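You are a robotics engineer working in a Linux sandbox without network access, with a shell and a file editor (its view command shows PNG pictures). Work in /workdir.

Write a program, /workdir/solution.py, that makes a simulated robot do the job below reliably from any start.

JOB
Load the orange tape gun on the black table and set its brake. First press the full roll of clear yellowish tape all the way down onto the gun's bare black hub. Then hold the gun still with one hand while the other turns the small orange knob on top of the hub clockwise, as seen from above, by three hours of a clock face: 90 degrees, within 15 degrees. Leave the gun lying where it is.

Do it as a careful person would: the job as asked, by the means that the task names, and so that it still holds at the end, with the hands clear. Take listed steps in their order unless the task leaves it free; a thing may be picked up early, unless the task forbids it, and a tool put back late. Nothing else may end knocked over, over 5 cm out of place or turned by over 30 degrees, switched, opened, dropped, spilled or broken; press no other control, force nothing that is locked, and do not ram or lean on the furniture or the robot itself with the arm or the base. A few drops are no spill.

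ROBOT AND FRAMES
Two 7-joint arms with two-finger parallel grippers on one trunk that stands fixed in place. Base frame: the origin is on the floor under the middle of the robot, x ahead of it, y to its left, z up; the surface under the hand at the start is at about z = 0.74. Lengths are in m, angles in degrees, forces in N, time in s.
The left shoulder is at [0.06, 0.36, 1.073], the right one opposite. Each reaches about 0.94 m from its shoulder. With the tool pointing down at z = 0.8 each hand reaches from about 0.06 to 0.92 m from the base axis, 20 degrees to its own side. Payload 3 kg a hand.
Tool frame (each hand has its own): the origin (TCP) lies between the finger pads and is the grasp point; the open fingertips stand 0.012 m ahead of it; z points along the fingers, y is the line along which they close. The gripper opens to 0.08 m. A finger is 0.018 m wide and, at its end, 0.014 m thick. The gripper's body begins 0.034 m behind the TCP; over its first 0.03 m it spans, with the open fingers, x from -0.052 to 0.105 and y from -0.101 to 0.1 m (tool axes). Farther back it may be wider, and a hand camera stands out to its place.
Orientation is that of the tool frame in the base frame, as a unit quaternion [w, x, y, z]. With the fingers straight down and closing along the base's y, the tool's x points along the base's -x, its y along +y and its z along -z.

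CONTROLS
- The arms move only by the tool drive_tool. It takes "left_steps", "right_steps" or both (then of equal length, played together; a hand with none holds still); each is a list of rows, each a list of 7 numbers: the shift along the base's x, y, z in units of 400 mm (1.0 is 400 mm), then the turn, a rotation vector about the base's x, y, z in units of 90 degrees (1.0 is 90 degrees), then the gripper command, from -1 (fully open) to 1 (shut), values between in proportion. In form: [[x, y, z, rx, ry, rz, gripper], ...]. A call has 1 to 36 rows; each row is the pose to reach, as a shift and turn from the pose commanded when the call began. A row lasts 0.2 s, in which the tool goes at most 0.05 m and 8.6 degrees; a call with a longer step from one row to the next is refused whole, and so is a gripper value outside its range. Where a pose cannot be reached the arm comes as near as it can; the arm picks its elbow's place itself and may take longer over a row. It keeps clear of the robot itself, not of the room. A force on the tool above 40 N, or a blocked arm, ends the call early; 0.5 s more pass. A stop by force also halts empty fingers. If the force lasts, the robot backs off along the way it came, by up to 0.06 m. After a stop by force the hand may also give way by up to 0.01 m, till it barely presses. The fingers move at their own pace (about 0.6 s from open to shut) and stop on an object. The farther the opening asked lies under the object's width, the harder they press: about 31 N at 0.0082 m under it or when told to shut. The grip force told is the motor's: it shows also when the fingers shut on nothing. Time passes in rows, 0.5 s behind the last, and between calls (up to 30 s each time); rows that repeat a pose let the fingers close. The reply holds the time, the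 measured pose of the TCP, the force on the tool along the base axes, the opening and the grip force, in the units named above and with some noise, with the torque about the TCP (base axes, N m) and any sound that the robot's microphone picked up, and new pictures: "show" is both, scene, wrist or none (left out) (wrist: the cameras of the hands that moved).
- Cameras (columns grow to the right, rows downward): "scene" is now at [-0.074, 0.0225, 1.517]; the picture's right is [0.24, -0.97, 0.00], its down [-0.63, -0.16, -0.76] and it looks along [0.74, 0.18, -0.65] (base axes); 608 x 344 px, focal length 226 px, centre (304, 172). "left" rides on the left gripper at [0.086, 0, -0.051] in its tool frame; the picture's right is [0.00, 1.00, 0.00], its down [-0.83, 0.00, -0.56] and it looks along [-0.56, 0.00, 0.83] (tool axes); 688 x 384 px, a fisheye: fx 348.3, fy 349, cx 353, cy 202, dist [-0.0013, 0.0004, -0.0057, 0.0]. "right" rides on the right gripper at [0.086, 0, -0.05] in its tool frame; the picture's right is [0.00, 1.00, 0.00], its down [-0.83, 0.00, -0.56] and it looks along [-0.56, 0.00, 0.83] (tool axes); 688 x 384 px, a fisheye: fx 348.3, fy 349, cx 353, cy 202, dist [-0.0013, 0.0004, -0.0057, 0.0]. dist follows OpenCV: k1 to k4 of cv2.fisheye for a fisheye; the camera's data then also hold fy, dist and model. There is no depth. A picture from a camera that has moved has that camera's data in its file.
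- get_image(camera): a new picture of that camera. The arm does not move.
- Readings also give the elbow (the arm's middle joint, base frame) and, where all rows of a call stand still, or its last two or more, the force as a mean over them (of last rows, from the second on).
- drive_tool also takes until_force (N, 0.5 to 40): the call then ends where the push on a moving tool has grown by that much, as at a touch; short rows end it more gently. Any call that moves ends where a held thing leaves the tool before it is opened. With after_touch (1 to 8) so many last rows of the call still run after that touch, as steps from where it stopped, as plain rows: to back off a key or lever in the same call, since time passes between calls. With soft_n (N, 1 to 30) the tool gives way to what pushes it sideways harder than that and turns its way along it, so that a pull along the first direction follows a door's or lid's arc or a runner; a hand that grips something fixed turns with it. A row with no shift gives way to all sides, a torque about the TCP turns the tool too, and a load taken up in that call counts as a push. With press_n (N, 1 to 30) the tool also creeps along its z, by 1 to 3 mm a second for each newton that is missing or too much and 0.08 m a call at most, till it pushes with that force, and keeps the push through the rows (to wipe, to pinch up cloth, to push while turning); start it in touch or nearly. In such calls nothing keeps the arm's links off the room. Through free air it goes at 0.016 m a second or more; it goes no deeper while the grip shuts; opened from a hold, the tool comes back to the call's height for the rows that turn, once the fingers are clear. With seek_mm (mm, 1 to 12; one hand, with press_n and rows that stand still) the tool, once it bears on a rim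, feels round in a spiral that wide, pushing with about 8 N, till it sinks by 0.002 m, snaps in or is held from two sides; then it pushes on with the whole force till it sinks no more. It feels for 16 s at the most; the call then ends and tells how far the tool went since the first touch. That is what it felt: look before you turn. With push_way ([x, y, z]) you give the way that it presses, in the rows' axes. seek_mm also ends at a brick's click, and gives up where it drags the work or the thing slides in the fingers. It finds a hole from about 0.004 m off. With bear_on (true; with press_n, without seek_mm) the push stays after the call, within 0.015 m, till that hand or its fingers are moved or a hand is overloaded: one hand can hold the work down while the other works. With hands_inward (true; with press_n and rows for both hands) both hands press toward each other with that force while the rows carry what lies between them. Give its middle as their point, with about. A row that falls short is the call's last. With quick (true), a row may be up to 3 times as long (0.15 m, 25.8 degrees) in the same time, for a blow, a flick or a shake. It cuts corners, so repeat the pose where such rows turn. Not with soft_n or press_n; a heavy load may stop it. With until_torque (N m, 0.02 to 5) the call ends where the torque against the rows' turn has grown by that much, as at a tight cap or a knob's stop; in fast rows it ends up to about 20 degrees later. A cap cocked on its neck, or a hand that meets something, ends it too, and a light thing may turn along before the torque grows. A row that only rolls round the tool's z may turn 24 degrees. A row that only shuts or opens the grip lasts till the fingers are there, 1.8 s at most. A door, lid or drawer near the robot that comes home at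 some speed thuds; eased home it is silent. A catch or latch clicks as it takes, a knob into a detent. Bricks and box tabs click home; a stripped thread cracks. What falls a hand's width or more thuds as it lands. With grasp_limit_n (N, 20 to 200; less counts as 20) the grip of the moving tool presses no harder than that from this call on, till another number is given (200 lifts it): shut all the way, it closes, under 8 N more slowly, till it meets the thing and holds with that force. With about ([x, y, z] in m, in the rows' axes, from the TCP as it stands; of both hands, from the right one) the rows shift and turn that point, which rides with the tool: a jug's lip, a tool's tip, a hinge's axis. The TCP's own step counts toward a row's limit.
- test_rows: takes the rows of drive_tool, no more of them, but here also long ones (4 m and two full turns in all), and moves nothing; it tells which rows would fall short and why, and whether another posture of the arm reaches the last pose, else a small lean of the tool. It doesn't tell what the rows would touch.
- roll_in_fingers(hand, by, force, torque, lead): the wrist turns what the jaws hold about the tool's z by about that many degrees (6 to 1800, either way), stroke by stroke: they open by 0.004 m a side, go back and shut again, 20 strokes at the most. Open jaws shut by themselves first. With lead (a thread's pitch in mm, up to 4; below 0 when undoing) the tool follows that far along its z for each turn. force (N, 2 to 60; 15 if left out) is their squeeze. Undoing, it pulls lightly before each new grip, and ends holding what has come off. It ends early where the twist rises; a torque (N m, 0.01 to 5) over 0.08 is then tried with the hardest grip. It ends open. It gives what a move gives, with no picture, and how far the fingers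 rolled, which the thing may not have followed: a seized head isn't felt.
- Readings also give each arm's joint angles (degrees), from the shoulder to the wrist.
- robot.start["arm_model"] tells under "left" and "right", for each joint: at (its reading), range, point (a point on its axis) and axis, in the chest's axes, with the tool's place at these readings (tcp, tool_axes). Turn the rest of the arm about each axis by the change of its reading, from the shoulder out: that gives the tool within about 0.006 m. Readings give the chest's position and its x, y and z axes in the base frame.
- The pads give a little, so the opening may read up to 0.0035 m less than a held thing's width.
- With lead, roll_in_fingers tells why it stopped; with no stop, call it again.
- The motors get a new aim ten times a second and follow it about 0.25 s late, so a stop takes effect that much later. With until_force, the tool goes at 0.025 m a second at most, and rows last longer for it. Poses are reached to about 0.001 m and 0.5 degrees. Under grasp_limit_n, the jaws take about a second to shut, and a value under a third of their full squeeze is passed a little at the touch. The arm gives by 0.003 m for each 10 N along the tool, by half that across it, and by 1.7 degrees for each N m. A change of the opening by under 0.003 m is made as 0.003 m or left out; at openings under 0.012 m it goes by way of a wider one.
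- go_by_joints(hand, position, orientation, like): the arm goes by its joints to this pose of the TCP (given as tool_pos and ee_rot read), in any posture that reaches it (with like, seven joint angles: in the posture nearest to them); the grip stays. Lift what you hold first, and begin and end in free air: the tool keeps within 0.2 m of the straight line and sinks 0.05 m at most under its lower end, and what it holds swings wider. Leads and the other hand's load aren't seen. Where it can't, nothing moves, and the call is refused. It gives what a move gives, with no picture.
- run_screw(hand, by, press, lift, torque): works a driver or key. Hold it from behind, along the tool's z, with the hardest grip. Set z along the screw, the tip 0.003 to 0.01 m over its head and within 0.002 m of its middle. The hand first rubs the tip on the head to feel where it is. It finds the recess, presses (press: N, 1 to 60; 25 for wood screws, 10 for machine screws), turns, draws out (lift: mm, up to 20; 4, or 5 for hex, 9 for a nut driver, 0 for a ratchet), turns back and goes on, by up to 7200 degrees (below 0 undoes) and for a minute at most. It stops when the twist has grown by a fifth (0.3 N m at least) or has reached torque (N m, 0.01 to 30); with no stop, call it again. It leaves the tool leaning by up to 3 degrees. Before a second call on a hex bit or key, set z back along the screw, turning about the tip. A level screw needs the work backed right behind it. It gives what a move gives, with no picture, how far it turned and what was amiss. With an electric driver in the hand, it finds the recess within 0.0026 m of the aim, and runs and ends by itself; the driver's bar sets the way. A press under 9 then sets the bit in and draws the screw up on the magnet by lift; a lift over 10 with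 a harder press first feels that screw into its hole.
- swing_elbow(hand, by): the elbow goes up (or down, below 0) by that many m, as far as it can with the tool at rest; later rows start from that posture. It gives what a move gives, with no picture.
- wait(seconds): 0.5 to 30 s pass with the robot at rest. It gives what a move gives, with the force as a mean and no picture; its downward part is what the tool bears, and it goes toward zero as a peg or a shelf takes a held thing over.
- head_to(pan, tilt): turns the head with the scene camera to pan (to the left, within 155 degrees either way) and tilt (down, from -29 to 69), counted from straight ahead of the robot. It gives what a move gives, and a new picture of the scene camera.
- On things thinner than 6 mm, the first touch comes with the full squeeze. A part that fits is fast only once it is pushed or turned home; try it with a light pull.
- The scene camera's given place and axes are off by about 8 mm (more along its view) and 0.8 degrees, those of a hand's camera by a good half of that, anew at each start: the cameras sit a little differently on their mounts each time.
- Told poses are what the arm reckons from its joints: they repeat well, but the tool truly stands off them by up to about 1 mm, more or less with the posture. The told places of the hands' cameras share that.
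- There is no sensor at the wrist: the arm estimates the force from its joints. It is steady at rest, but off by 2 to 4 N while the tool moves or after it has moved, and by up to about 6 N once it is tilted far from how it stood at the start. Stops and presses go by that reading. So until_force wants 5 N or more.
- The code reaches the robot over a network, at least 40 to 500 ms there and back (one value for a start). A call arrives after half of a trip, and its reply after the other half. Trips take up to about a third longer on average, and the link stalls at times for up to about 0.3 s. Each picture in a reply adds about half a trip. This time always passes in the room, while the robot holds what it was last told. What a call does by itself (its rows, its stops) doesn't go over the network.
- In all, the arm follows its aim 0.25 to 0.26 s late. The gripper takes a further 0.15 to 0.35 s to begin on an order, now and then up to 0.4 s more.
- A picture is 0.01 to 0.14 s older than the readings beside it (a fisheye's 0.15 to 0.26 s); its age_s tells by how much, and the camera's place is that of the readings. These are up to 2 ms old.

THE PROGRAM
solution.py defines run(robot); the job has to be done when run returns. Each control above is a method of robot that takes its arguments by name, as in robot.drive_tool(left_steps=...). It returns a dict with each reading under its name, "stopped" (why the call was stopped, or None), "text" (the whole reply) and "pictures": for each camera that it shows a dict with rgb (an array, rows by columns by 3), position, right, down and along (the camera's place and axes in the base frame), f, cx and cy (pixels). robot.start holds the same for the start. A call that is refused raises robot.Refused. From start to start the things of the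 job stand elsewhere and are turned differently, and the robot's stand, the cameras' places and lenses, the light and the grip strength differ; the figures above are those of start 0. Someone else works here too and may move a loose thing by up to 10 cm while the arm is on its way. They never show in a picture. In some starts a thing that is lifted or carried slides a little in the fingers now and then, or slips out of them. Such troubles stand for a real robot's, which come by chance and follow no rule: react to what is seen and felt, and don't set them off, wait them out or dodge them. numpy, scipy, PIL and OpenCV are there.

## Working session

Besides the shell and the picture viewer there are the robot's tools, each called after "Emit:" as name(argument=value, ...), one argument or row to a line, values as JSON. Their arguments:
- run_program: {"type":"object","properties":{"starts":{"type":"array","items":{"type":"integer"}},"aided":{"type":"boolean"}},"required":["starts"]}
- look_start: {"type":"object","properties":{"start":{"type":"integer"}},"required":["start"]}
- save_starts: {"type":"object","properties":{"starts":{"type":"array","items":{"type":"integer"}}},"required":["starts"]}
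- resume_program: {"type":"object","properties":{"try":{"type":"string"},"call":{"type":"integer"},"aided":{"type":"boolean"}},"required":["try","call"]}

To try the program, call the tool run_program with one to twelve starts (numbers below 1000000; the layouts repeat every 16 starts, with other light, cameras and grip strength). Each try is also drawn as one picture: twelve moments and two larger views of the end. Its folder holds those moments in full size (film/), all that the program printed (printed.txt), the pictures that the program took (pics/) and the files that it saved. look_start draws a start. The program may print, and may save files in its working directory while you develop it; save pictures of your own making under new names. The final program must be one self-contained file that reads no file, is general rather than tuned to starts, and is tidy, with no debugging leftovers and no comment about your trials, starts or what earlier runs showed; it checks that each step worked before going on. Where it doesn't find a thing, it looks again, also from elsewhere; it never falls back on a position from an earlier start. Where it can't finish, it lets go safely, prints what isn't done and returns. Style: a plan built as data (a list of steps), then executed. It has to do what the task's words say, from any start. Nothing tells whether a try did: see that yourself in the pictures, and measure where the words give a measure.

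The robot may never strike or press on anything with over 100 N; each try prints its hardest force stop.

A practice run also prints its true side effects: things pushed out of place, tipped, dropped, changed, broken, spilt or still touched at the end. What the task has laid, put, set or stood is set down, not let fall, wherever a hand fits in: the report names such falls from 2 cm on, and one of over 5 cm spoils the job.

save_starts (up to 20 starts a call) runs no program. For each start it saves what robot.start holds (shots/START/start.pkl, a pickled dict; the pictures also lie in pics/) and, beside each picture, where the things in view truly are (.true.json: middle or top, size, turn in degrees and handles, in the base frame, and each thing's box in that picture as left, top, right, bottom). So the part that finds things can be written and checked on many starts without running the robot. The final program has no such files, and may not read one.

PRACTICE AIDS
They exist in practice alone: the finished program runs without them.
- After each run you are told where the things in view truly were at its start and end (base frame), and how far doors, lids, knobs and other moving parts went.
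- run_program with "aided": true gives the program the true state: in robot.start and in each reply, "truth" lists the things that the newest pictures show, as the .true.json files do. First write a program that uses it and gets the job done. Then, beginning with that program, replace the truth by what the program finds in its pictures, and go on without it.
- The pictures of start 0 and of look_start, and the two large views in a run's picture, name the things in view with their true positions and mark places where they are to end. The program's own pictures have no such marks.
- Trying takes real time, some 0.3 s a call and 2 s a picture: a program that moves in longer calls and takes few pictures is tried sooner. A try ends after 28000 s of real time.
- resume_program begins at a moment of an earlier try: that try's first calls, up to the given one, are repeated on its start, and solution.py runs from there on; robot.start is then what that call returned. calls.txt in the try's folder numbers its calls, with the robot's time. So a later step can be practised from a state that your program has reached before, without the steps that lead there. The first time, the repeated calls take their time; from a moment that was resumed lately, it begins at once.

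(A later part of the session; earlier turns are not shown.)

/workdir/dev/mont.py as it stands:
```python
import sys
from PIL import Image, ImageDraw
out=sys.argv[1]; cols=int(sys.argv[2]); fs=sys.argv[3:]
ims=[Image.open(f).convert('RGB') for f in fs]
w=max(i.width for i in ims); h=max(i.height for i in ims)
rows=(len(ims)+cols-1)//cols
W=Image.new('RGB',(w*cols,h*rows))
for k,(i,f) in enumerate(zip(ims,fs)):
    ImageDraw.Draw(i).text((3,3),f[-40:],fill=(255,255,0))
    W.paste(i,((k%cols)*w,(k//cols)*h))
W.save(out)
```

Emit:
run_program(
  starts=[0,1,2,3,4,5,6,7,8,9],
  aided=true,
)

```text
start 0: the program ran to its end; ended at 38 s after 21 calls; force stops 0; side effects: none; picture: runs/016_start0/film.png
truly, at the start (base frame, m): clear tape roll middle [0.812, -0.285, 0.776], turned -54.0 degrees; orange tape gun hub top [0.647, 0.122, 0.746], turned -90.0 degrees; orange tape gun middle [0.737, 0.084, 0.782], turned -90.0 degrees; orange gun brake knob middle [0.647, 0.122, 0.823], turned to 0.0 degrees (shut 0.0, open 180.0); orange gun wiper middle [0.646, 0.003, 0.782], turned to 0.0 degrees (shut -20.0, open 50.0); orange gun hub spring middle [0.665, 0.153, 0.778], slid to -0.0 (shut 0.0, open 0.004); orange gun hub middle [0.647, 0.121, 0.777], turned to -0.0 degrees (shut 0.0, open 360.0); clear tape end middle [0.776, -0.24, 0.776], turned to 0.0 degrees (shut 0.0, open 140.0); orange gun roller middle [0.711, 0.024, 0.782], turned to -0.0 degrees (shut 0.0, open 360.0); eighth clear tape length middle [0.795, -0.23, 0.776], turned to 0.0 degrees (shut 0.0, open 140.0); orange gun tape guide middle [0.738, 0.042, 0.786], turned to -0.2 degrees (shut 0.0, open 38.0); seventh clear tape length middle [0.816, -0.228, 0.776], turned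 to 0.0 degrees (shut 0.0, open 140.0); sixth clear tape length middle [0.837, -0.233, 0.776], turned to 0.0 degrees (shut 0.0, open 140.0)
truly, at the end (base frame, m): clear tape roll middle [0.67, 0.035, 0.845], turned -18.0 degrees; orange tape gun hub top [0.64, 0.111, 0.746], turned -84.0 degrees; orange tape gun middle [0.733, 0.082, 0.782], turned -84.0 degrees; orange gun brake knob middle [0.64, 0.111, 0.823], turned to 0.0 degrees (shut 0.0, open 180.0); orange gun wiper middle [0.653, -0.013, 0.782], turned to -17.9 degrees (shut -20.0, open 50.0); orange gun hub middle [0.64, 0.11, 0.777], turned to -0.0 degrees (shut 0.0, open 360.0); orange gun roller middle [0.713, 0.019, 0.782], turned to -0.0 degrees (shut 0.0, open 360.0); orange gun tape guide middle [0.739, 0.04, 0.786], turned to -0.2 degrees (shut 0.0, open 38.0)
truly, parts that move: orange gun brake knob turns from 0 (shut) to 180 (open) degrees: 0 at the start, 0 to 0 on the way, 0 at the end; orange gun wiper turns from -20 (shut) to 50 (open) degrees: 0 at the start, -20 to 0 on the way, -17.9 at the end; orange gun hub spring slides from 0 (shut) to 4 (open) mm: -0 at the start, -0 to -0 on the way, -0 at the end; orange gun hub turns from 0 (shut) to 360 (open) degrees: -0 at the start, -0 to -0 on the way, -0 at the end; clear tape end turns from 0 (shut) to 140 (open) degrees: 0 at the start, 0 to 0 on the way, 0 at the end; orange gun roller turns from 0 (shut) to 360 (open) degrees: -0 at the start, -0 to -0 on the way, -0 at the end; eighth clear tape length turns from 0 (shut) to 140 (open) degrees: 0 at the start, 0 to 0 on the way, 0 at the end; orange gun tape guide turns from 0 (shut) to 38 (open) degrees: -0.2 at the start, -0.2 to -0.2 on the way, -0.2 at the end
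short 0.1 right
[{'name': 'clear tape roll', 'centre': [0.67, 0.035, 0.845], 'size': [0.116, 0.116, 0.072], 'yaw': -18.0, 'tilt': 36, 'foot_top_z': [0.77, 0.92]}]

start 1: the program ran to its end; ended at 38 s after 23 calls; force stops 0; side effects: none; picture: runs/016_start1/film.png
truly, at the start (base frame, m): clear tape roll middle [0.547, -0.162, 0.776], turned 98.0 degrees; orange tape gun hub top [0.597, 0.072, 0.746], turned -90.0 degrees; orange tape gun middle [0.687, 0.034, 0.782], turned -90.0 degrees; orange gun brake knob middle [0.597, 0.072, 0.823], turned to 0.0 degrees (shut 0.0, open 180.0); third clear tape length middle [0.497, -0.135, 0.776], turned to 0.0 degrees (shut 0.0, open 140.0); second clear tape length middle [0.51, -0.118, 0.776], turned to -0.0 degrees (shut 0.0, open 140.0); first clear tape length middle [0.529, -0.108, 0.776], turned to -0.0 degrees (shut 0.0, open 140.0); orange gun wiper middle [0.596, -0.047, 0.782], turned to 0.0 degrees (shut -20.0, open 50.0); orange gun roller middle [0.661, -0.026, 0.782], turned to -0.0 degrees (shut 0.0, open 360.0); orange gun hub spring middle [0.615, 0.103, 0.778], slid to -0.0 (shut 0.0, open 0.004); orange gun tape guide middle [0.688, -0.008, 0.786], turned to -0.2 degrees (shut 0.0, open 38.0); orange gun hub middle [0.597, 0.071, 0.777], turned to -0.0 degrees (shut 0.0, open 360.0)
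truly, at the end (base frame, m): clear tape roll middle [0.407, -0.075, 0.776], turned 169.0 degrees; orange tape gun hub top [0.6, 0.071, 0.747], turned -90.0 degrees; orange tape gun middle [0.691, 0.034, 0.782], turned -90.0 degrees; orange gun brake knob middle [0.6, 0.071, 0.823], turned to 0.0 degrees (shut 0.0, open 180.0); orange gun wiper middle [0.6, -0.047, 0.782], turned to -0.0 degrees (shut -20.0, open 50.0); orange gun roller middle [0.665, -0.027, 0.782], turned to -0.0 degrees (shut 0.0, open 360.0); orange gun hub middle [0.6, 0.071, 0.777], turned to -0.6 degrees (shut 0.0, open 360.0); orange gun tape guide middle [0.692, -0.008, 0.786], turned to -0.2 degrees (shut 0.0, open 38.0); orange gun hub spring middle [0.618, 0.102, 0.778], slid to -0.0 (shut 0.0, open 0.004)
truly, parts that move: orange gun brake knob turns from 0 (shut) to 180 (open) degrees: 0 at the start, 0 to 0 on the way, 0 at the end; third clear tape length turns from 0 (shut) to 140 (open) degrees: 0 at the start, 0 to 0 on the way, -0 at the end; second clear tape length turns from 0 (shut) to 140 (open) degrees: -0 at the start, -0.1 to -0 on the way, -0 at the end; first clear tape length turns from 0 (shut) to 140 (open) degrees: -0 at the start, -0.1 to -0 on the way, -0 at the end; orange gun wiper turns from -20 (shut) to 50 (open) degrees: 0 at the start, 0 to 0 on the way, -0 at the end; orange gun roller turns from 0 (shut) to 360 (open) degrees: -0 at the start, -0 to -0 on the way, -0 at the end; orange gun hub spring slides from 0 (shut) to 4 (open) mm: -0 at the start, -0 to -0 on the way, -0 at the end; orange gun tape guide turns from 0 (shut) to 38 (open) degrees: -0.2 at the start, -0.2 to -0.2 on the way, -0.2 at the end
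short 0.049 right
[{'name': 'clear tape roll', 'centre': [0.407, -0.075, 0.776], 'size': [0.116, 0.116, 0.072], 'yaw': 169.0, 'tilt': 180, 'foot_top_z': [0.74, 0.812]}]

start 2: the program ran to its end; ended at 39 s after 21 calls; force stops 0; side effects: none; picture: runs/016_start2/film.png
truly, at the start (base frame, m): clear tape roll middle [0.768, -0.159, 0.776], turned -103.0 degrees; orange tape gun hub top [0.597, 0.172, 0.746], turned -90.0 degrees; orange tape gun middle [0.687, 0.134, 0.782], turned -90.0 degrees; orange gun brake knob middle [0.597, 0.172, 0.823], turned to 0.0 degrees (shut 0.0, open 180.0); orange gun hub spring middle [0.615, 0.203, 0.778], slid to -0.0 (shut 0.0, open 0.004); orange gun hub middle [0.597, 0.171, 0.777], turned to -0.0 degrees (shut 0.0, open 360.0); clear tape end middle [0.778, -0.103, 0.776], turned to 0.0 degrees (shut 0.0, open 140.0); orange gun wiper middle [0.596, 0.053, 0.782], turned to 0.0 degrees (shut -20.0, open 50.0); orange gun tape guide middle [0.688, 0.092, 0.786], turned to -0.2 degrees (shut 0.0, open 38.0); orange gun roller middle [0.661, 0.074, 0.782], turned to -0.0 degrees (shut 0.0, open 360.0)
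truly, at the end (base frame, m): clear tape roll middle [0.731, -0.127, 0.776], turned -179.0 degrees; orange tape gun hub top [0.597, 0.173, 0.747], turned -90.0 degrees; orange tape gun middle [0.687, 0.136, 0.782], turned -90.0 degrees; orange gun brake knob middle [0.597, 0.173, 0.823], turned to 0.0 degrees (shut 0.0, open 180.0); orange gun wiper middle [0.596, 0.055, 0.782], turned to 0.2 degrees (shut -20.0, open 50.0); orange gun roller middle [0.661, 0.075, 0.782], turned to -1.1 degrees (shut 0.0, open 360.0); orange gun tape guide middle [0.688, 0.094, 0.786], turned to -0.2 degrees (shut 0.0, open 38.0); orange gun hub middle [0.596, 0.173, 0.777], turned to -0.0 degrees (shut 0.0, open 360.0)
truly, parts that move: orange gun brake knob turns from 0 (shut) to 180 (open) degrees: 0 at the start, 0 to 0 on the way, 0 at the end; orange gun hub spring slides from 0 (shut) to 4 (open) mm: -0 at the start, -0 to -0 on the way, -0 at the end; orange gun hub turns from 0 (shut) to 360 (open) degrees: -0 at the start, -0 to -0 on the way, -0 at the end; clear tape end turns from 0 (shut) to 140 (open) degrees: 0 at the start, 0 to 0 on the way, 0 at the end; orange gun wiper turns from -20 (shut) to 50 (open) degrees: 0 at the start, 0 to 0.6 on the way, 0.2 at the end; orange gun tape guide turns from 0 (shut) to 38 (open) degrees: -0.2 at the start, -0.2 to -0.2 on the way, -0.2 at the end; orange gun roller turns from 0 (shut) to 360 (open) degrees: -0 at the start, -1.1 to -0 on the way, -1.1 at the end; eighth clear tape length turns from 0 (shut) to 140 (open) degrees: 0 at the start, 0 to 0 on the way, 0 at the end
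short 0.127 right
[{'name': 'clear tape roll', 'centre': [0.731, -0.127, 0.776], 'size': [0.116, 0.116, 0.072], 'yaw': -179.0, 'tilt': 180, 'foot_top_z': [0.74, 0.812]}]

start 3: the program ran to its end; ended at 38 s after 21 calls; force stops 0; side effects: none; picture: runs/016_start3/film.png
truly, at the start (base frame, m): clear tape roll middle [0.44, 0.019, 0.776], turned -109.0 degrees; orange tape gun hub top [0.647, 0.222, 0.746], turned -90.0 degrees; orange tape gun middle [0.737, 0.184, 0.782], turned -90.0 degrees; orange gun brake knob middle [0.647, 0.222, 0.823], turned to 0.0 degrees (shut 0.0, open 180.0); orange gun wiper middle [0.646, 0.104, 0.782], turned to 0.0 degrees (shut -20.0, open 50.0); orange gun roller middle [0.711, 0.124, 0.782], turned to -0.0 degrees (shut 0.0, open 360.0); orange gun tape guide middle [0.738, 0.142, 0.786], turned to -0.2 degrees (shut 0.0, open 38.0); clear tape end middle [0.456, 0.074, 0.776], turned to 0.0 degrees (shut 0.0, open 140.0); orange gun hub middle [0.647, 0.221, 0.777], turned to -0.0 degrees (shut 0.0, open 360.0)
truly, at the end (base frame, m): clear tape roll middle [0.558, 0.143, 0.776], turned -54.0 degrees; orange tape gun hub top [0.647, 0.222, 0.746], turned -90.0 degrees; orange tape gun middle [0.737, 0.184, 0.782], turned -90.0 degrees; orange gun brake knob middle [0.647, 0.222, 0.823], turned to 0.0 degrees (shut 0.0, open 180.0); orange gun wiper middle [0.646, 0.104, 0.782], turned to 0.0 degrees (shut -20.0, open 50.0); orange gun hub middle [0.647, 0.221, 0.777], turned to -0.0 degrees (shut 0.0, open 360.0); orange gun roller middle [0.711, 0.124, 0.782], turned to -0.0 degrees (shut 0.0, open 360.0); orange gun tape guide middle [0.738, 0.142, 0.786], turned to -0.2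 degrees (shut 0.0, open 38.0)
truly, parts that move: orange gun brake knob turns from 0 (shut) to 180 (open) degrees: 0 at the start, 0 to 0 on the way, 0 at the end; orange gun wiper turns from -20 (shut) to 50 (open) degrees: 0 at the start, 0 to 0 on the way, 0 at the end; orange gun roller turns from 0 (shut) to 360 (open) degrees: -0 at the start, -0 to -0 on the way, -0 at the end; orange gun tape guide turns from 0 (shut) to 38 (open) degrees: -0.2 at the start, -0.2 to -0.2 on the way, -0.2 at the end; clear tape end turns from 0 (shut) to 140 (open) degrees: 0 at the start, 0 to 0 on the way, 0 at the end; orange gun hub turns from 0 (shut) to 360 (open) degrees: -0 at the start, -0 to -0 on the way, -0 at the end; orange gun hub spring slides from 0 (shut) to 4 (open) mm: -0 at the start, -0 to -0 on the way, -0 at the end; seventh clear tape length turns from 0 (shut) to 140 (open) degrees: 0 at the start, 0 to 0 on the way, 0 at the end
short 0.118 left
[{'name': 'clear tape roll', 'centre': [0.558, 0.143, 0.776], 'size': [0.116, 0.116, 0.072], 'yaw': -54.0, 'tilt': 0, 'foot_top_z': [0.74, 0.812]}]

start 4: the program ran to its end; ended at 39 s after 21 calls; force stops 0; side effects: none; picture: runs/016_start4/film.png
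truly, at the start (base frame, m): clear tape roll middle [0.482, 0.067, 0.776], turned 19.0 degrees; orange tape gun hub top [0.647, 0.172, 0.746], turned -90.0 degrees; orange tape gun middle [0.737, 0.134, 0.782], turned -90.0 degrees; orange gun brake knob middle [0.647, 0.172, 0.823], turned to 0.0 degrees (shut 0.0, open 180.0); orange gun wiper middle [0.646, 0.053, 0.782], turned to 0.0 degrees (shut -20.0, open 50.0); orange gun roller middle [0.711, 0.074, 0.782], turned to -0.0 degrees (shut 0.0, open 360.0); second clear tape length middle [0.518, 0.112, 0.776], turned to -0.0 degrees (shut 0.0, open 140.0); third clear tape length middle [0.499, 0.122, 0.776], turned to 0.0 degrees (shut 0.0, open 140.0); orange gun tape guide middle [0.738, 0.092, 0.786], turned to -0.2 degrees (shut 0.0, open 38.0); fourth clear tape length middle [0.478, 0.124, 0.776], turned to 0.0 degrees (shut 0.0, open 140.0); seventh clear tape length middle [0.428, 0.088, 0.776], turned to 0.0 degrees (shut 0.0, open 140.0); fifth clear tape length middle [0.457, 0.119, 0.776], turned to -0.0 degrees (shut 0.0, open 140.0); sixth clear tape length middle [0.44, 0.106, 0.776], turned to 0.0 degrees (shut 0.0, open 140.0); orange gun hub middle [0.647, 0.171, 0.777], turned to -0.0 degrees (shut 0.0, open 360.0); orange gun hub spring middle [0.665, 0.203, 0.778], slid to -0.0 (shut 0.0, open 0.004)
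truly, at the end (base frame, m): clear tape roll middle [0.552, 0.112, 0.776], turned 69.0 degrees; orange tape gun hub top [0.648, 0.172, 0.747], turned -90.0 degrees; orange tape gun middle [0.738, 0.134, 0.782], turned -90.0 degrees; orange gun brake knob middle [0.648, 0.172, 0.823], turned to 0.0 degrees (shut 0.0, open 180.0); sixth clear tape length middle [0.495, 0.104, 0.776], turned to -0.0 degrees (shut 0.0, open 140.0); seventh clear tape length middle [0.502, 0.084, 0.776], turned to 0.0 degrees (shut 0.0, open 140.0); fifth clear tape length middle [0.496, 0.126, 0.776], turned to -0.0 degrees (shut 0.0, open 140.0); eighth clear tape length middle [0.516, 0.067, 0.776], turned to 0.0 degrees (shut 0.0, open 140.0); orange gun wiper middle [0.646, 0.054, 0.782], turned to -0.0 degrees (shut -20.0, open 50.0); orange gun hub middle [0.648, 0.172, 0.777], turned to -0.1 degrees (shut 0.0, open 360.0); orange gun roller middle [0.711, 0.074, 0.782], turned to -0.0 degrees (shut 0.0, open 360.0); orange gun tape guide middle [0.739, 0.092, 0.786], turned to -0.2 degrees (shut 0.0, open 38.0)
truly, parts that move: orange gun brake knob turns from 0 (shut) to 180 (open) degrees: 0 at the start, 0 to 0 on the way, 0 at the end; orange gun wiper turns from -20 (shut) to 50 (open) degrees: 0 at the start, 0 to 0 on the way, -0 at the end; orange gun roller turns from 0 (shut) to 360 (open) degrees: -0 at the start, -0 to -0 on the way, -0 at the end; second clear tape length turns from 0 (shut) to 140 (open) degrees: -0 at the start, -0 to -0 on the way, -0 at the end; third clear tape length turns from 0 (shut) to 140 (open) degrees: 0 at the start, -0.1 to 0 on the way, -0 at the end; orange gun tape guide turns from 0 (shut) to 38 (open) degrees: -0.2 at the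 start, -0.2 to -0.2 on the way, -0.2 at the end; fourth clear tape length turns from 0 (shut) to 140 (open) degrees: 0 at the start, 0 to 0 on the way, -0 at the end; seventh clear tape length turns from 0 (shut) to 140 (open) degrees: 0 at the start, 0 to 0 on the way, 0 at the end
short 0.102 left
[{'name': 'clear tape roll', 'centre': [0.552, 0.112, 0.776], 'size': [0.116, 0.116, 0.072], 'yaw': 69.0, 'tilt': 0, 'foot_top_z': [0.74, 0.812]}]

start 5: the program crashed; ended at 20 s after 21 calls; force stops 0; side effects: none; picture: runs/016_start5/film.png
truly, at the start (base frame, m): clear tape roll middle [0.731, -0.245, 0.776], turned -60.0 degrees; orange tape gun hub top [0.597, 0.122, 0.746], turned -90.0 degrees; orange tape gun middle [0.687, 0.084, 0.782], turned -90.0 degrees; orange gun brake knob middle [0.597, 0.122, 0.823], turned to 0.0 degrees (shut 0.0, open 180.0); clear tape end middle [0.7, -0.196, 0.776], turned to 0.0 degrees (shut 0.0, open 140.0); eighth clear tape length middle [0.72, -0.189, 0.776], turned to 0.0 degrees (shut 0.0, open 140.0); orange gun hub spring middle [0.615, 0.153, 0.778], slid to -0.0 (shut 0.0, open 0.004); orange gun hub middle [0.597, 0.121, 0.777], turned to -0.0 degrees (shut 0.0, open 360.0); orange gun wiper middle [0.596, 0.004, 0.782], turned to 0.0 degrees (shut -20.0, open 50.0); orange gun roller middle [0.661, 0.024, 0.782], turned to -0.0 degrees (shut 0.0, open 360.0); orange gun tape guide middle [0.688, 0.042, 0.786], turned to -0.2 degrees (shut 0.0, open 38.0)
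truly, at the end (base frame, m): clear tape roll middle [0.731, -0.245, 0.776], turned -60.0 degrees; orange tape gun hub top [0.597, 0.122, 0.746], turned -90.0 degrees; orange tape gun middle [0.687, 0.084, 0.782], turned -90.0 degrees; orange gun brake knob middle [0.597, 0.122, 0.823], turned to 0.0 degrees (shut 0.0, open 180.0); orange gun tape guide middle [0.688, 0.042, 0.786], turned to -0.2 degrees (shut 0.0, open 38.0); orange gun roller middle [0.661, 0.024, 0.782], turned to -0.0 degrees (shut 0.0, open 360.0); orange gun wiper middle [0.596, 0.004, 0.782], turned to 0.0 degrees (shut -20.0, open 50.0); orange gun hub middle [0.597, 0.121, 0.777], turned to -0.0 degrees (shut 0.0, open 360.0); orange gun hub spring middle [0.615, 0.153, 0.778], slid to -0.0 (shut 0.0, open 0.004); eighth clear tape length middle [0.72, -0.189, 0.776], turned to 0.0 degrees (shut 0.0, open 140.0); clear tape end middle [0.7, -0.196, 0.776], turned to 0.0 degrees (shut 0.0, open 140.0); seventh clear tape length middle [0.742, -0.189, 0.776], turned to 0.0 degrees (shut 0.0, open 140.0); sixth clear tape length middle [0.762, -0.196, 0.776], turned to 0.0 degrees (shut 0.0, open 140.0); fifth clear tape length middle [0.777, -0.211, 0.776], turned to -0.0 degrees (shut 0.0, open 140.0)
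truly, parts that move: orange gun brake knob turns from 0 (shut) to 180 (open) degrees: 0 at the start, 0 to 0 on the way, 0 at the end; clear tape end turns from 0 (shut) to 140 (open) degrees: 0 at the start, 0 to 0 on the way, 0 at the end; eighth clear tape length turns from 0 (shut) to 140 (open) degrees: 0 at the start, 0 to 0 on the way, 0 at the end; orange gun hub spring slides from 0 (shut) to 4 (open) mm: -0 at the start, -0 to -0 on the way, -0 at the end; orange gun hub turns from 0 (shut) to 360 (open) degrees: -0 at the start, -0 to -0 on the way, -0 at the end; orange gun wiper turns from -20 (shut) to 50 (open) degrees: 0 at the start, 0 to 0 on the way, 0 at the end; orange gun roller turns from 0 (shut) to 360 (open) degrees: -0 at the start, -0 to -0 on the way, -0 at the end; orange gun tape guide turns from 0 (shut) to 38 (open) degrees: -0.2 at the start, -0.2 to -0.2 on the way, -0.2 at the end
Traceback (most recent call last):
  File "solution.py", line 866, in run
    job.relocate_gun(lambda: job.view_gun(arm))
    ~~~~~~~~~~~~~~~~^^^^^^^^^^^^^^^^^^^^^^^^^^^
  File "solution.py", line 549, in relocate_gun
    raise Setback("the gun cannot be placed exactly")
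<run_path>.Setback: the gun cannot be placed exactly

start 6: the program crashed; ended at 17 s after 21 calls; force stops 0; side effects: none; picture: runs/016_start6/film.png
truly, at the start (base frame, m): clear tape roll middle [0.537, -0.214, 0.776], turned -147.0 degrees; orange tape gun hub top [0.547, 0.122, 0.746], turned -90.0 degrees; orange tape gun middle [0.637, 0.084, 0.782], turned -90.0 degrees; orange gun brake knob middle [0.547, 0.122, 0.823], turned to 0.0 degrees (shut 0.0, open 180.0); clear tape end middle [0.583, -0.18, 0.776], turned to 0.0 degrees (shut 0.0, open 140.0); orange gun roller middle [0.611, 0.024, 0.782], turned to -0.0 degrees (shut 0.0, open 360.0); orange gun wiper middle [0.546, 0.004, 0.782], turned to 0.0 degrees (shut -20.0, open 50.0); orange gun tape guide middle [0.638, 0.042, 0.786], turned to -0.2 degrees (shut 0.0, open 38.0); orange gun hub spring middle [0.565, 0.153, 0.778], slid to -0.0 (shut 0.0, open 0.004); orange gun hub middle [0.547, 0.121, 0.777], turned to -0.0 degrees (shut 0.0, open 360.0)
truly, at the end (base frame, m): clear tape roll middle [0.537, -0.214, 0.776], turned -147.0 degrees; orange tape gun hub top [0.547, 0.122, 0.746], turned -90.0 degrees; orange tape gun middle [0.637, 0.084, 0.782], turned -90.0 degrees; orange gun brake knob middle [0.547, 0.122, 0.823], turned to 0.0 degrees (shut 0.0, open 180.0); orange gun tape guide middle [0.638, 0.042, 0.786], turned to -0.2 degrees (shut 0.0, open 38.0); orange gun roller middle [0.611, 0.024, 0.782], turned to -0.0 degrees (shut 0.0, open 360.0); orange gun wiper middle [0.546, 0.004, 0.782], turned to 0.0 degrees (shut -20.0, open 50.0); orange gun hub middle [0.547, 0.121, 0.777], turned to -0.0 degrees (shut 0.0, open 360.0);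 orange gun hub spring middle [0.565, 0.153, 0.778], slid to -0.0 (shut 0.0, open 0.004); clear tape end middle [0.583, -0.18, 0.776], turned to 0.0 degrees (shut 0.0, open 140.0); eighth clear tape length middle [0.593, -0.2, 0.776], turned to 0.0 degrees (shut 0.0, open 140.0)
truly, parts that move: orange gun brake knob turns from 0 (shut) to 180 (open) degrees: 0 at the start, 0 to 0 on the way, 0 at the end; clear tape end turns from 0 (shut) to 140 (open) degrees: 0 at the start, 0 to 0 on the way, 0 at the end; orange gun roller turns from 0 (shut) to 360 (open) degrees: -0 at the start, -0 to -0 on the way, -0 at the end; orange gun wiper turns from -20 (shut) to 50 (open) degrees: 0 at the start, 0 to 0 on the way, 0 at the end; orange gun tape guide turns from 0 (shut) to 38 (open) degrees: -0.2 at the start, -0.2 to -0.2 on the way, -0.2 at the end; orange gun hub spring slides from 0 (shut) to 4 (open) mm: -0 at the start, -0 to -0 on the way, -0 at the end; orange gun hub turns from 0 (shut) to 360 (open) degrees: -0 at the start, -0 to -0 on the way, -0 at the end; eighth clear tape length turns from 0 (shut) to 140 (open) degrees: 0 at the start, 0 to 0 on the way, 0 at the end
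Traceback (most recent call last):
  File "solution.py", line 866, in run
    job.relocate_gun(lambda: job.view_gun(arm))
    ~~~~~~~~~~~~~~~~^^^^^^^^^^^^^^^^^^^^^^^^^^^
  File "solution.py", line 549, in relocate_gun
    raise Setback("the gun cannot be placed exactly")
<run_path>.Setback: the gun cannot be placed exactly

start 7: the program ran to its end; ended at 43 s after 23 calls; force stops 0; side effects: none; picture: runs/016_start7/film.png
truly, at the start (base frame, m): clear tape roll middle [0.674, -0.091, 0.776], turned -81.0 degrees; orange tape gun hub top [0.747, 0.122, 0.746], turned -90.0 degrees; orange tape gun middle [0.837, 0.084, 0.782], turned -90.0 degrees; orange gun brake knob middle [0.747, 0.122, 0.823], turned to 0.0 degrees (shut 0.0, open 180.0); clear tape end middle [0.662, -0.035, 0.776], turned to 0.0 degrees (shut 0.0, open 140.0); eighth clear tape length middle [0.684, -0.034, 0.776], turned to 0.0 degrees (shut 0.0, open 140.0); seventh clear tape length middle [0.704, -0.042, 0.776], turned to 0.0 degrees (shut 0.0, open 140.0); orange gun wiper middle [0.746, 0.004, 0.782], turned to 0.0 degrees (shut -20.0, open 50.0); orange gun hub spring middle [0.765, 0.153, 0.778], slid to -0.0 (shut 0.0, open 0.004); orange gun roller middle [0.811, 0.024, 0.782], turned to -0.0 degrees (shut 0.0, open 360.0); orange gun hub middle [0.747, 0.121, 0.777], turned to -0.0 degrees (shut 0.0, open 360.0)
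truly, at the end (base frame, m): clear tape roll middle [0.561, -0.032, 0.798], turned -85.0 degrees; orange tape gun hub top [0.747, 0.122, 0.747], turned -90.0 degrees; orange tape gun middle [0.837, 0.084, 0.782], turned -90.0 degrees; orange gun brake knob middle [0.747, 0.122, 0.823], turned to 0.0 degrees (shut 0.0, open 180.0); first clear tape length middle [0.562, -0.038, 0.855], turned to -0.0 degrees (shut 0.0, open 140.0); second clear tape length middle [0.56, -0.017, 0.854], turned to -0.0 degrees (shut 0.0, open 140.0); orange gun wiper middle [0.746, 0.004, 0.782], turned to 0.0 degrees (shut -20.0, open 50.0); orange gun roller middle [0.811, 0.024, 0.782], turned to -0.0 degrees (shut 0.0, open 360.0); orange gun hub middle [0.747, 0.121, 0.777], turned to -0.0 degrees (shut 0.0, open 360.0); orange gun tape guide middle [0.838, 0.042, 0.786], turned to -0.2 degrees (shut 0.0, open 38.0); orange gun hub spring middle [0.765, 0.153, 0.778], slid to -0.0 (shut 0.0, open 0.004)
truly, parts that move: orange gun brake knob turns from 0 (shut) to 180 (open) degrees: 0 at the start, 0 to 0 on the way, 0 at the end; clear tape end turns from 0 (shut) to 140 (open) degrees: 0 at the start, 0 to 0 on the way, 0 at the end; eighth clear tape length turns from 0 (shut) to 140 (open) degrees: 0 at the start, 0 to 0 on the way, 0 at the end; seventh clear tape length turns from 0 (shut) to 140 (open) degrees: 0 at the start, 0 to 0 on the way, 0 at the end; orange gun wiper turns from -20 (shut) to 50 (open) degrees: 0 at the start, 0 to 0 on the way, 0 at the end; orange gun hub spring slides from 0 (shut) to 4 (open) mm: -0 at the start, -0 to -0 on the way, -0 at the end; orange gun roller turns from 0 (shut) to 360 (open) degrees: -0 at the start, -0 to -0 on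 the way, -0 at the end; orange gun hub turns from 0 (shut) to 360 (open) degrees: -0 at the start, -0 to -0 on the way, -0 at the end
short 0.185 left
[{'name': 'clear tape roll', 'centre': [0.562, -0.043, 0.798], 'size': [0.116, 0.116, 0.072], 'yaw': -85.0, 'tilt': 90, 'foot_top_z': [0.719, 0.877]}]

start 8: the program ran to its end; ended at 43 s after 21 calls; force stops 0; side effects: none; picture: runs/016_start8/film.png
truly, at the start (base frame, m): clear tape roll middle [0.497, -0.092, 0.776], turned 34.0 degrees; orange tape gun hub top [0.597, 0.172, 0.746], turned -90.0 degrees; orange tape gun middle [0.687, 0.134, 0.782], turned -90.0 degrees; orange gun brake knob middle [0.597, 0.172, 0.823], turned to 0.0 degrees (shut 0.0, open 180.0); second clear tape length middle [0.52, -0.04, 0.776], turned to -0.0 degrees (shut 0.0, open 140.0); seventh clear tape length middle [0.44, -0.086, 0.776], turned to 0.0 degrees (shut 0.0, open 140.0); third clear tape length middle [0.499, -0.035, 0.776], turned to 0.0 degrees (shut 0.0, open 140.0); sixth clear tape length middle [0.446, -0.065, 0.776], turned to 0.0 degrees (shut 0.0, open 140.0); fourth clear tape length middle [0.478, -0.038, 0.776], turned to 0.0 degrees (shut 0.0, open 140.0); fifth clear tape length middle [0.46, -0.048, 0.776], turned to -0.0 degrees (shut 0.0, open 140.0); orange gun wiper middle [0.596, 0.053, 0.782], turned to 0.0 degrees (shut -20.0, open 50.0); orange gun roller middle [0.661, 0.074, 0.782], turned to -0.0 degrees (shut 0.0, open 360.0); orange gun hub spring middle [0.615, 0.203, 0.778], slid to -0.0 (shut 0.0, open 0.004); orange gun hub middle [0.597, 0.171, 0.777], turned to -0.0 degrees (shut 0.0, open 360.0); orange gun tape guide middle [0.688, 0.092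, 0.786], turned to -0.2 degrees (shut 0.0, open 38.0)
truly, at the end (base frame, m): clear tape roll middle [0.472, 0.098, 0.798], turned 71.0 degrees; orange tape gun hub top [0.597, 0.171, 0.747], turned -90.0 degrees; orange tape gun middle [0.687, 0.134, 0.782], turned -90.0 degrees; orange gun brake knob middle [0.597, 0.171, 0.823], turned to 0.0 degrees (shut 0.0, open 180.0); clear tape end middle [0.455, 0.047, 0.817], turned to -0.0 degrees (shut 0.0, open 140.0); orange gun wiper middle [0.597, 0.053, 0.782], turned to -0.3 degrees (shut -20.0, open 50.0); orange gun hub middle [0.597, 0.171, 0.777], turned to 0.2 degrees (shut 0.0, open 360.0); orange gun roller middle [0.662, 0.074, 0.782], turned to -0.0 degrees (shut 0.0, open 360.0); orange gun tape guide middle [0.689, 0.092, 0.786], turned to -0.2 degrees (shut 0.0, open 38.0)
truly, parts that move: orange gun brake knob turns from 0 (shut) to 180 (open) degrees: 0 at the start, 0 to 0 on the way, 0 at the end; second clear tape length turns from 0 (shut) to 140 (open) degrees: -0 at the start, -0.1 to -0 on the way, -0 at the end; seventh clear tape length turns from 0 (shut) to 140 (open) degrees: 0 at the start, 0 to 0 on the way, 0 at the end; third clear tape length turns from 0 (shut) to 140 (open) degrees: 0 at the start, 0 to 0 on the way, -0 at the end; sixth clear tape length turns from 0 (shut) to 140 (open) degrees: 0 at the start, 0 to 0 on the way, 0 at the end; fourth clear tape length turns from 0 (shut) to 140 (open) degrees: 0 at the start, 0 to 0 on the way, -0 at the end; fifth clear tape length turns from 0 (shut) to 140 (open) degrees: -0 at the start, -0 to -0 on the way, -0 at the end; orange gun wiper turns from -20 (shut) to 50 (open) degrees: 0 at the start, -0.3 to 0 on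 the way, -0.3 at the end
short 0.082 left
[{'name': 'clear tape roll', 'centre': [0.472, 0.098, 0.798], 'size': [0.116, 0.116, 0.072], 'yaw': 71.0, 'tilt': 90, 'foot_top_z': [0.726, 0.87]}]

start 9: the program ran to its end; ended at 40 s after 21 calls; force stops 0; side effects: none; picture: runs/016_start9/film.png
truly, at the start (base frame, m): clear tape roll middle [0.471, -0.171, 0.776], turned 134.0 degrees; orange tape gun hub top [0.597, 0.072, 0.746], turned -90.0 degrees; orange tape gun middle [0.687, 0.034, 0.782], turned -90.0 degrees; orange gun brake knob middle [0.597, 0.072, 0.823], turned to 0.0 degrees (shut 0.0, open 180.0); first clear tape length middle [0.424, -0.138, 0.776], turned to -0.0 degrees (shut 0.0, open 140.0); orange gun wiper middle [0.596, -0.047, 0.782], turned to 0.0 degrees (shut -20.0, open 50.0); orange gun roller middle [0.661, -0.026, 0.782], turned to -0.0 degrees (shut 0.0, open 360.0); orange gun hub spring middle [0.615, 0.103, 0.778], slid to -0.0 (shut 0.0, open 0.004); orange gun hub middle [0.597, 0.071, 0.777], turned to -0.0 degrees (shut 0.0, open 360.0); orange gun tape guide middle [0.688, -0.008, 0.786], turned to -0.2 degrees (shut 0.0, open 38.0)
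truly, at the end (base frame, m): clear tape roll middle [0.501, -0.016, 0.798], turned -109.0 degrees; orange tape gun hub top [0.595, 0.067, 0.747], turned -88.0 degrees; orange tape gun middle [0.686, 0.032, 0.782], turned -88.0 degrees; orange gun brake knob middle [0.595, 0.067, 0.823], turned to 0.0 degrees (shut 0.0, open 180.0); fourth clear tape length middle [0.492, -0.043, 0.848], turned to -0.0 degrees (shut 0.0, open 140.0); fifth clear tape length middle [0.498, -0.024, 0.855], turned to 0.0 degrees (shut 0.0, open 140.0); third clear tape length middle [0.486, -0.059, 0.834], turned to 0.0 degrees (shut 0.0, open 140.0); sixth clear tape length middle [0.505, -0.004, 0.854], turned to 0.0 degrees (shut 0.0, open 140.0); second clear tape length middle [0.483, -0.068, 0.815], turned to -0.0 degrees (shut 0.0, open 140.0); seventh clear tape length middle [0.512, 0.015, 0.845], turned to 0.0 degrees (shut 0.0, open 140.0); first clear tape length middle [0.482, -0.07, 0.793], turned to 0.0 degrees (shut 0.0, open 140.0); orange gun wiper middle [0.597, -0.051, 0.782], turned to 0.2 degrees (shut -20.0, open 50.0); orange gun roller middle [0.662, -0.029, 0.782], turned to -0.0 degrees (shut 0.0, open 360.0); orange gun hub middle [0.595, 0.067, 0.777], turned to -0.0 degrees (shut 0.0, open 360.0); orange gun tape guide middle [0.688, -0.01, 0.786], turned to -0.2 degrees (shut 0.0, open 38.0); orange gun hub spring middle [0.612, 0.099, 0.778], slid to -0.0 (shut 0.0, open 0.004)
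truly, parts that move: orange gun brake knob turns from 0 (shut) to 180 (open) degrees: 0 at the start, 0 to 0 on the way, 0 at the end; first clear tape length turns from 0 (shut) to 140 (open) degrees: -0 at the start, -0 to -0 on the way, 0 at the end; orange gun wiper turns from -20 (shut) to 50 (open) degrees: 0 at the start, 0 to 0.2 on the way, 0.2 at the end; orange gun roller turns from 0 (shut) to 360 (open) degrees: -0 at the start, -0 to -0 on the way, -0 at the end; orange gun hub spring slides from 0 (shut) to 4 (open) mm: -0 at the start, -0 to -0 on the way, -0 at the end; orange gun hub turns from 0 (shut) to 360 (open) degrees: -0 at the start, -0 to -0 on the way, -0 at the end; orange gun tape guide turns from 0 (shut) to 38 (open) degrees: -0.2 at the start, -0.2 to -0.2 on the way, -0.2 at the end; fifth clear tape length turns from 0 (shut) to 140 (open) degrees: 0 at the start, 0 to 0 on the way, 0 at the end
short 0.102 left
[{'name': 'clear tape roll', 'centre': [0.501, -0.016, 0.798], 'size': [0.116, 0.116, 0.072], 'yaw': -109.0, 'tilt': 90, 'foot_top_z': [0.727, 0.869]}]
```

```bash
cd /workdir && cp dev/work.py solution.py && head -8 runs/016_start5/log.txt runs/016_start6/log.txt; for s in 0 1 7 8 9; do ls runs/016_start$s/pics/*.png | tail -5 | tr '\n' ' '; echo; done; python3 dev/mont.py dev/m16.png 2 $(for s in 0 7 8 9; do ls runs/016_start$s/pics/*.png | tail -2; done)
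```

```text
==> runs/016_start5/log.txt <==
spot tape gun [0.601 0.116 0.731] 0 [0.85, 1.0, 1.0]
spot tape roll [ 0.722 -0.242  0.741] 1 [0.96, 0.99, 0.99]
gun right [0.6025 0.12   0.7392] 0.5 0.51
spot tape gun [0.589 0.116 0.74 ] 0 [0.92, 0.5, 0.82]
gun right [0.5957 0.1044 0.7411] 4.73 0.37
spot tape gun [0.589 0.116 0.74 ] 0 [0.92, 0.77, 0.85]
gun right [0.5957 0.1043 0.7411] 4.78 0.37
spot tape gun [0.589 0.116 0.74 ] 1 [0.92, 0.68, 0.85]

==> runs/016_start6/log.txt <==
spot tape gun [0.542 0.123 0.741] 0 [0.73, 0.97, 0.99]
spot tape roll [ 0.54  -0.213  0.735] 2 [1.0, 0.93, 0.99]
gun right [0.5453 0.1253 0.7419] 0.6 0.6
spot tape gun [0.546 0.122 0.749] 0 [0.92, 0.97, 0.76]
gun right [0.5448 0.1247 0.7409] 1.01 0.56
spot tape gun [0.546 0.122 0.749] 0 [0.93, 0.98, 0.77]
gun right [0.5445 0.1243 0.7409] 1.08 0.56
spot tape gun [0.546 0.122 0.749] 0 [0.94, 0.97, 0.79]
runs/016_start0/pics/020_left.png runs/016_start0/pics/021_right.png runs/016_start0/pics/022_scene.png runs/016_start0/pics/024_left.png runs/016_start0/pics/027_left.png 
runs/016_start1/pics/022_left.png runs/016_start1/pics/023_right.png runs/016_start1/pics/024_scene.png runs/016_start1/pics/026_right.png runs/016_start1/pics/029_right.png 
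runs/016_start7/pics/022_left.png runs/016_start7/pics/023_right.png runs/016_start7/pics/024_scene.png runs/016_start7/pics/026_right.png runs/016_start7/pics/029_right.png 
runs/016_start8/pics/020_left.png runs/016_start8/pics/021_right.png runs/016_start8/pics/022_scene.png runs/016_start8/pics/024_left.png runs/016_start8/pics/027_left.png 
runs/016_start9/pics/020_left.png runs/016_start9/pics/021_right.png runs/016_start9/pics/022_scene.png runs/016_start9/pics/024_right.png runs/016_start9/pics/027_right.png 
```

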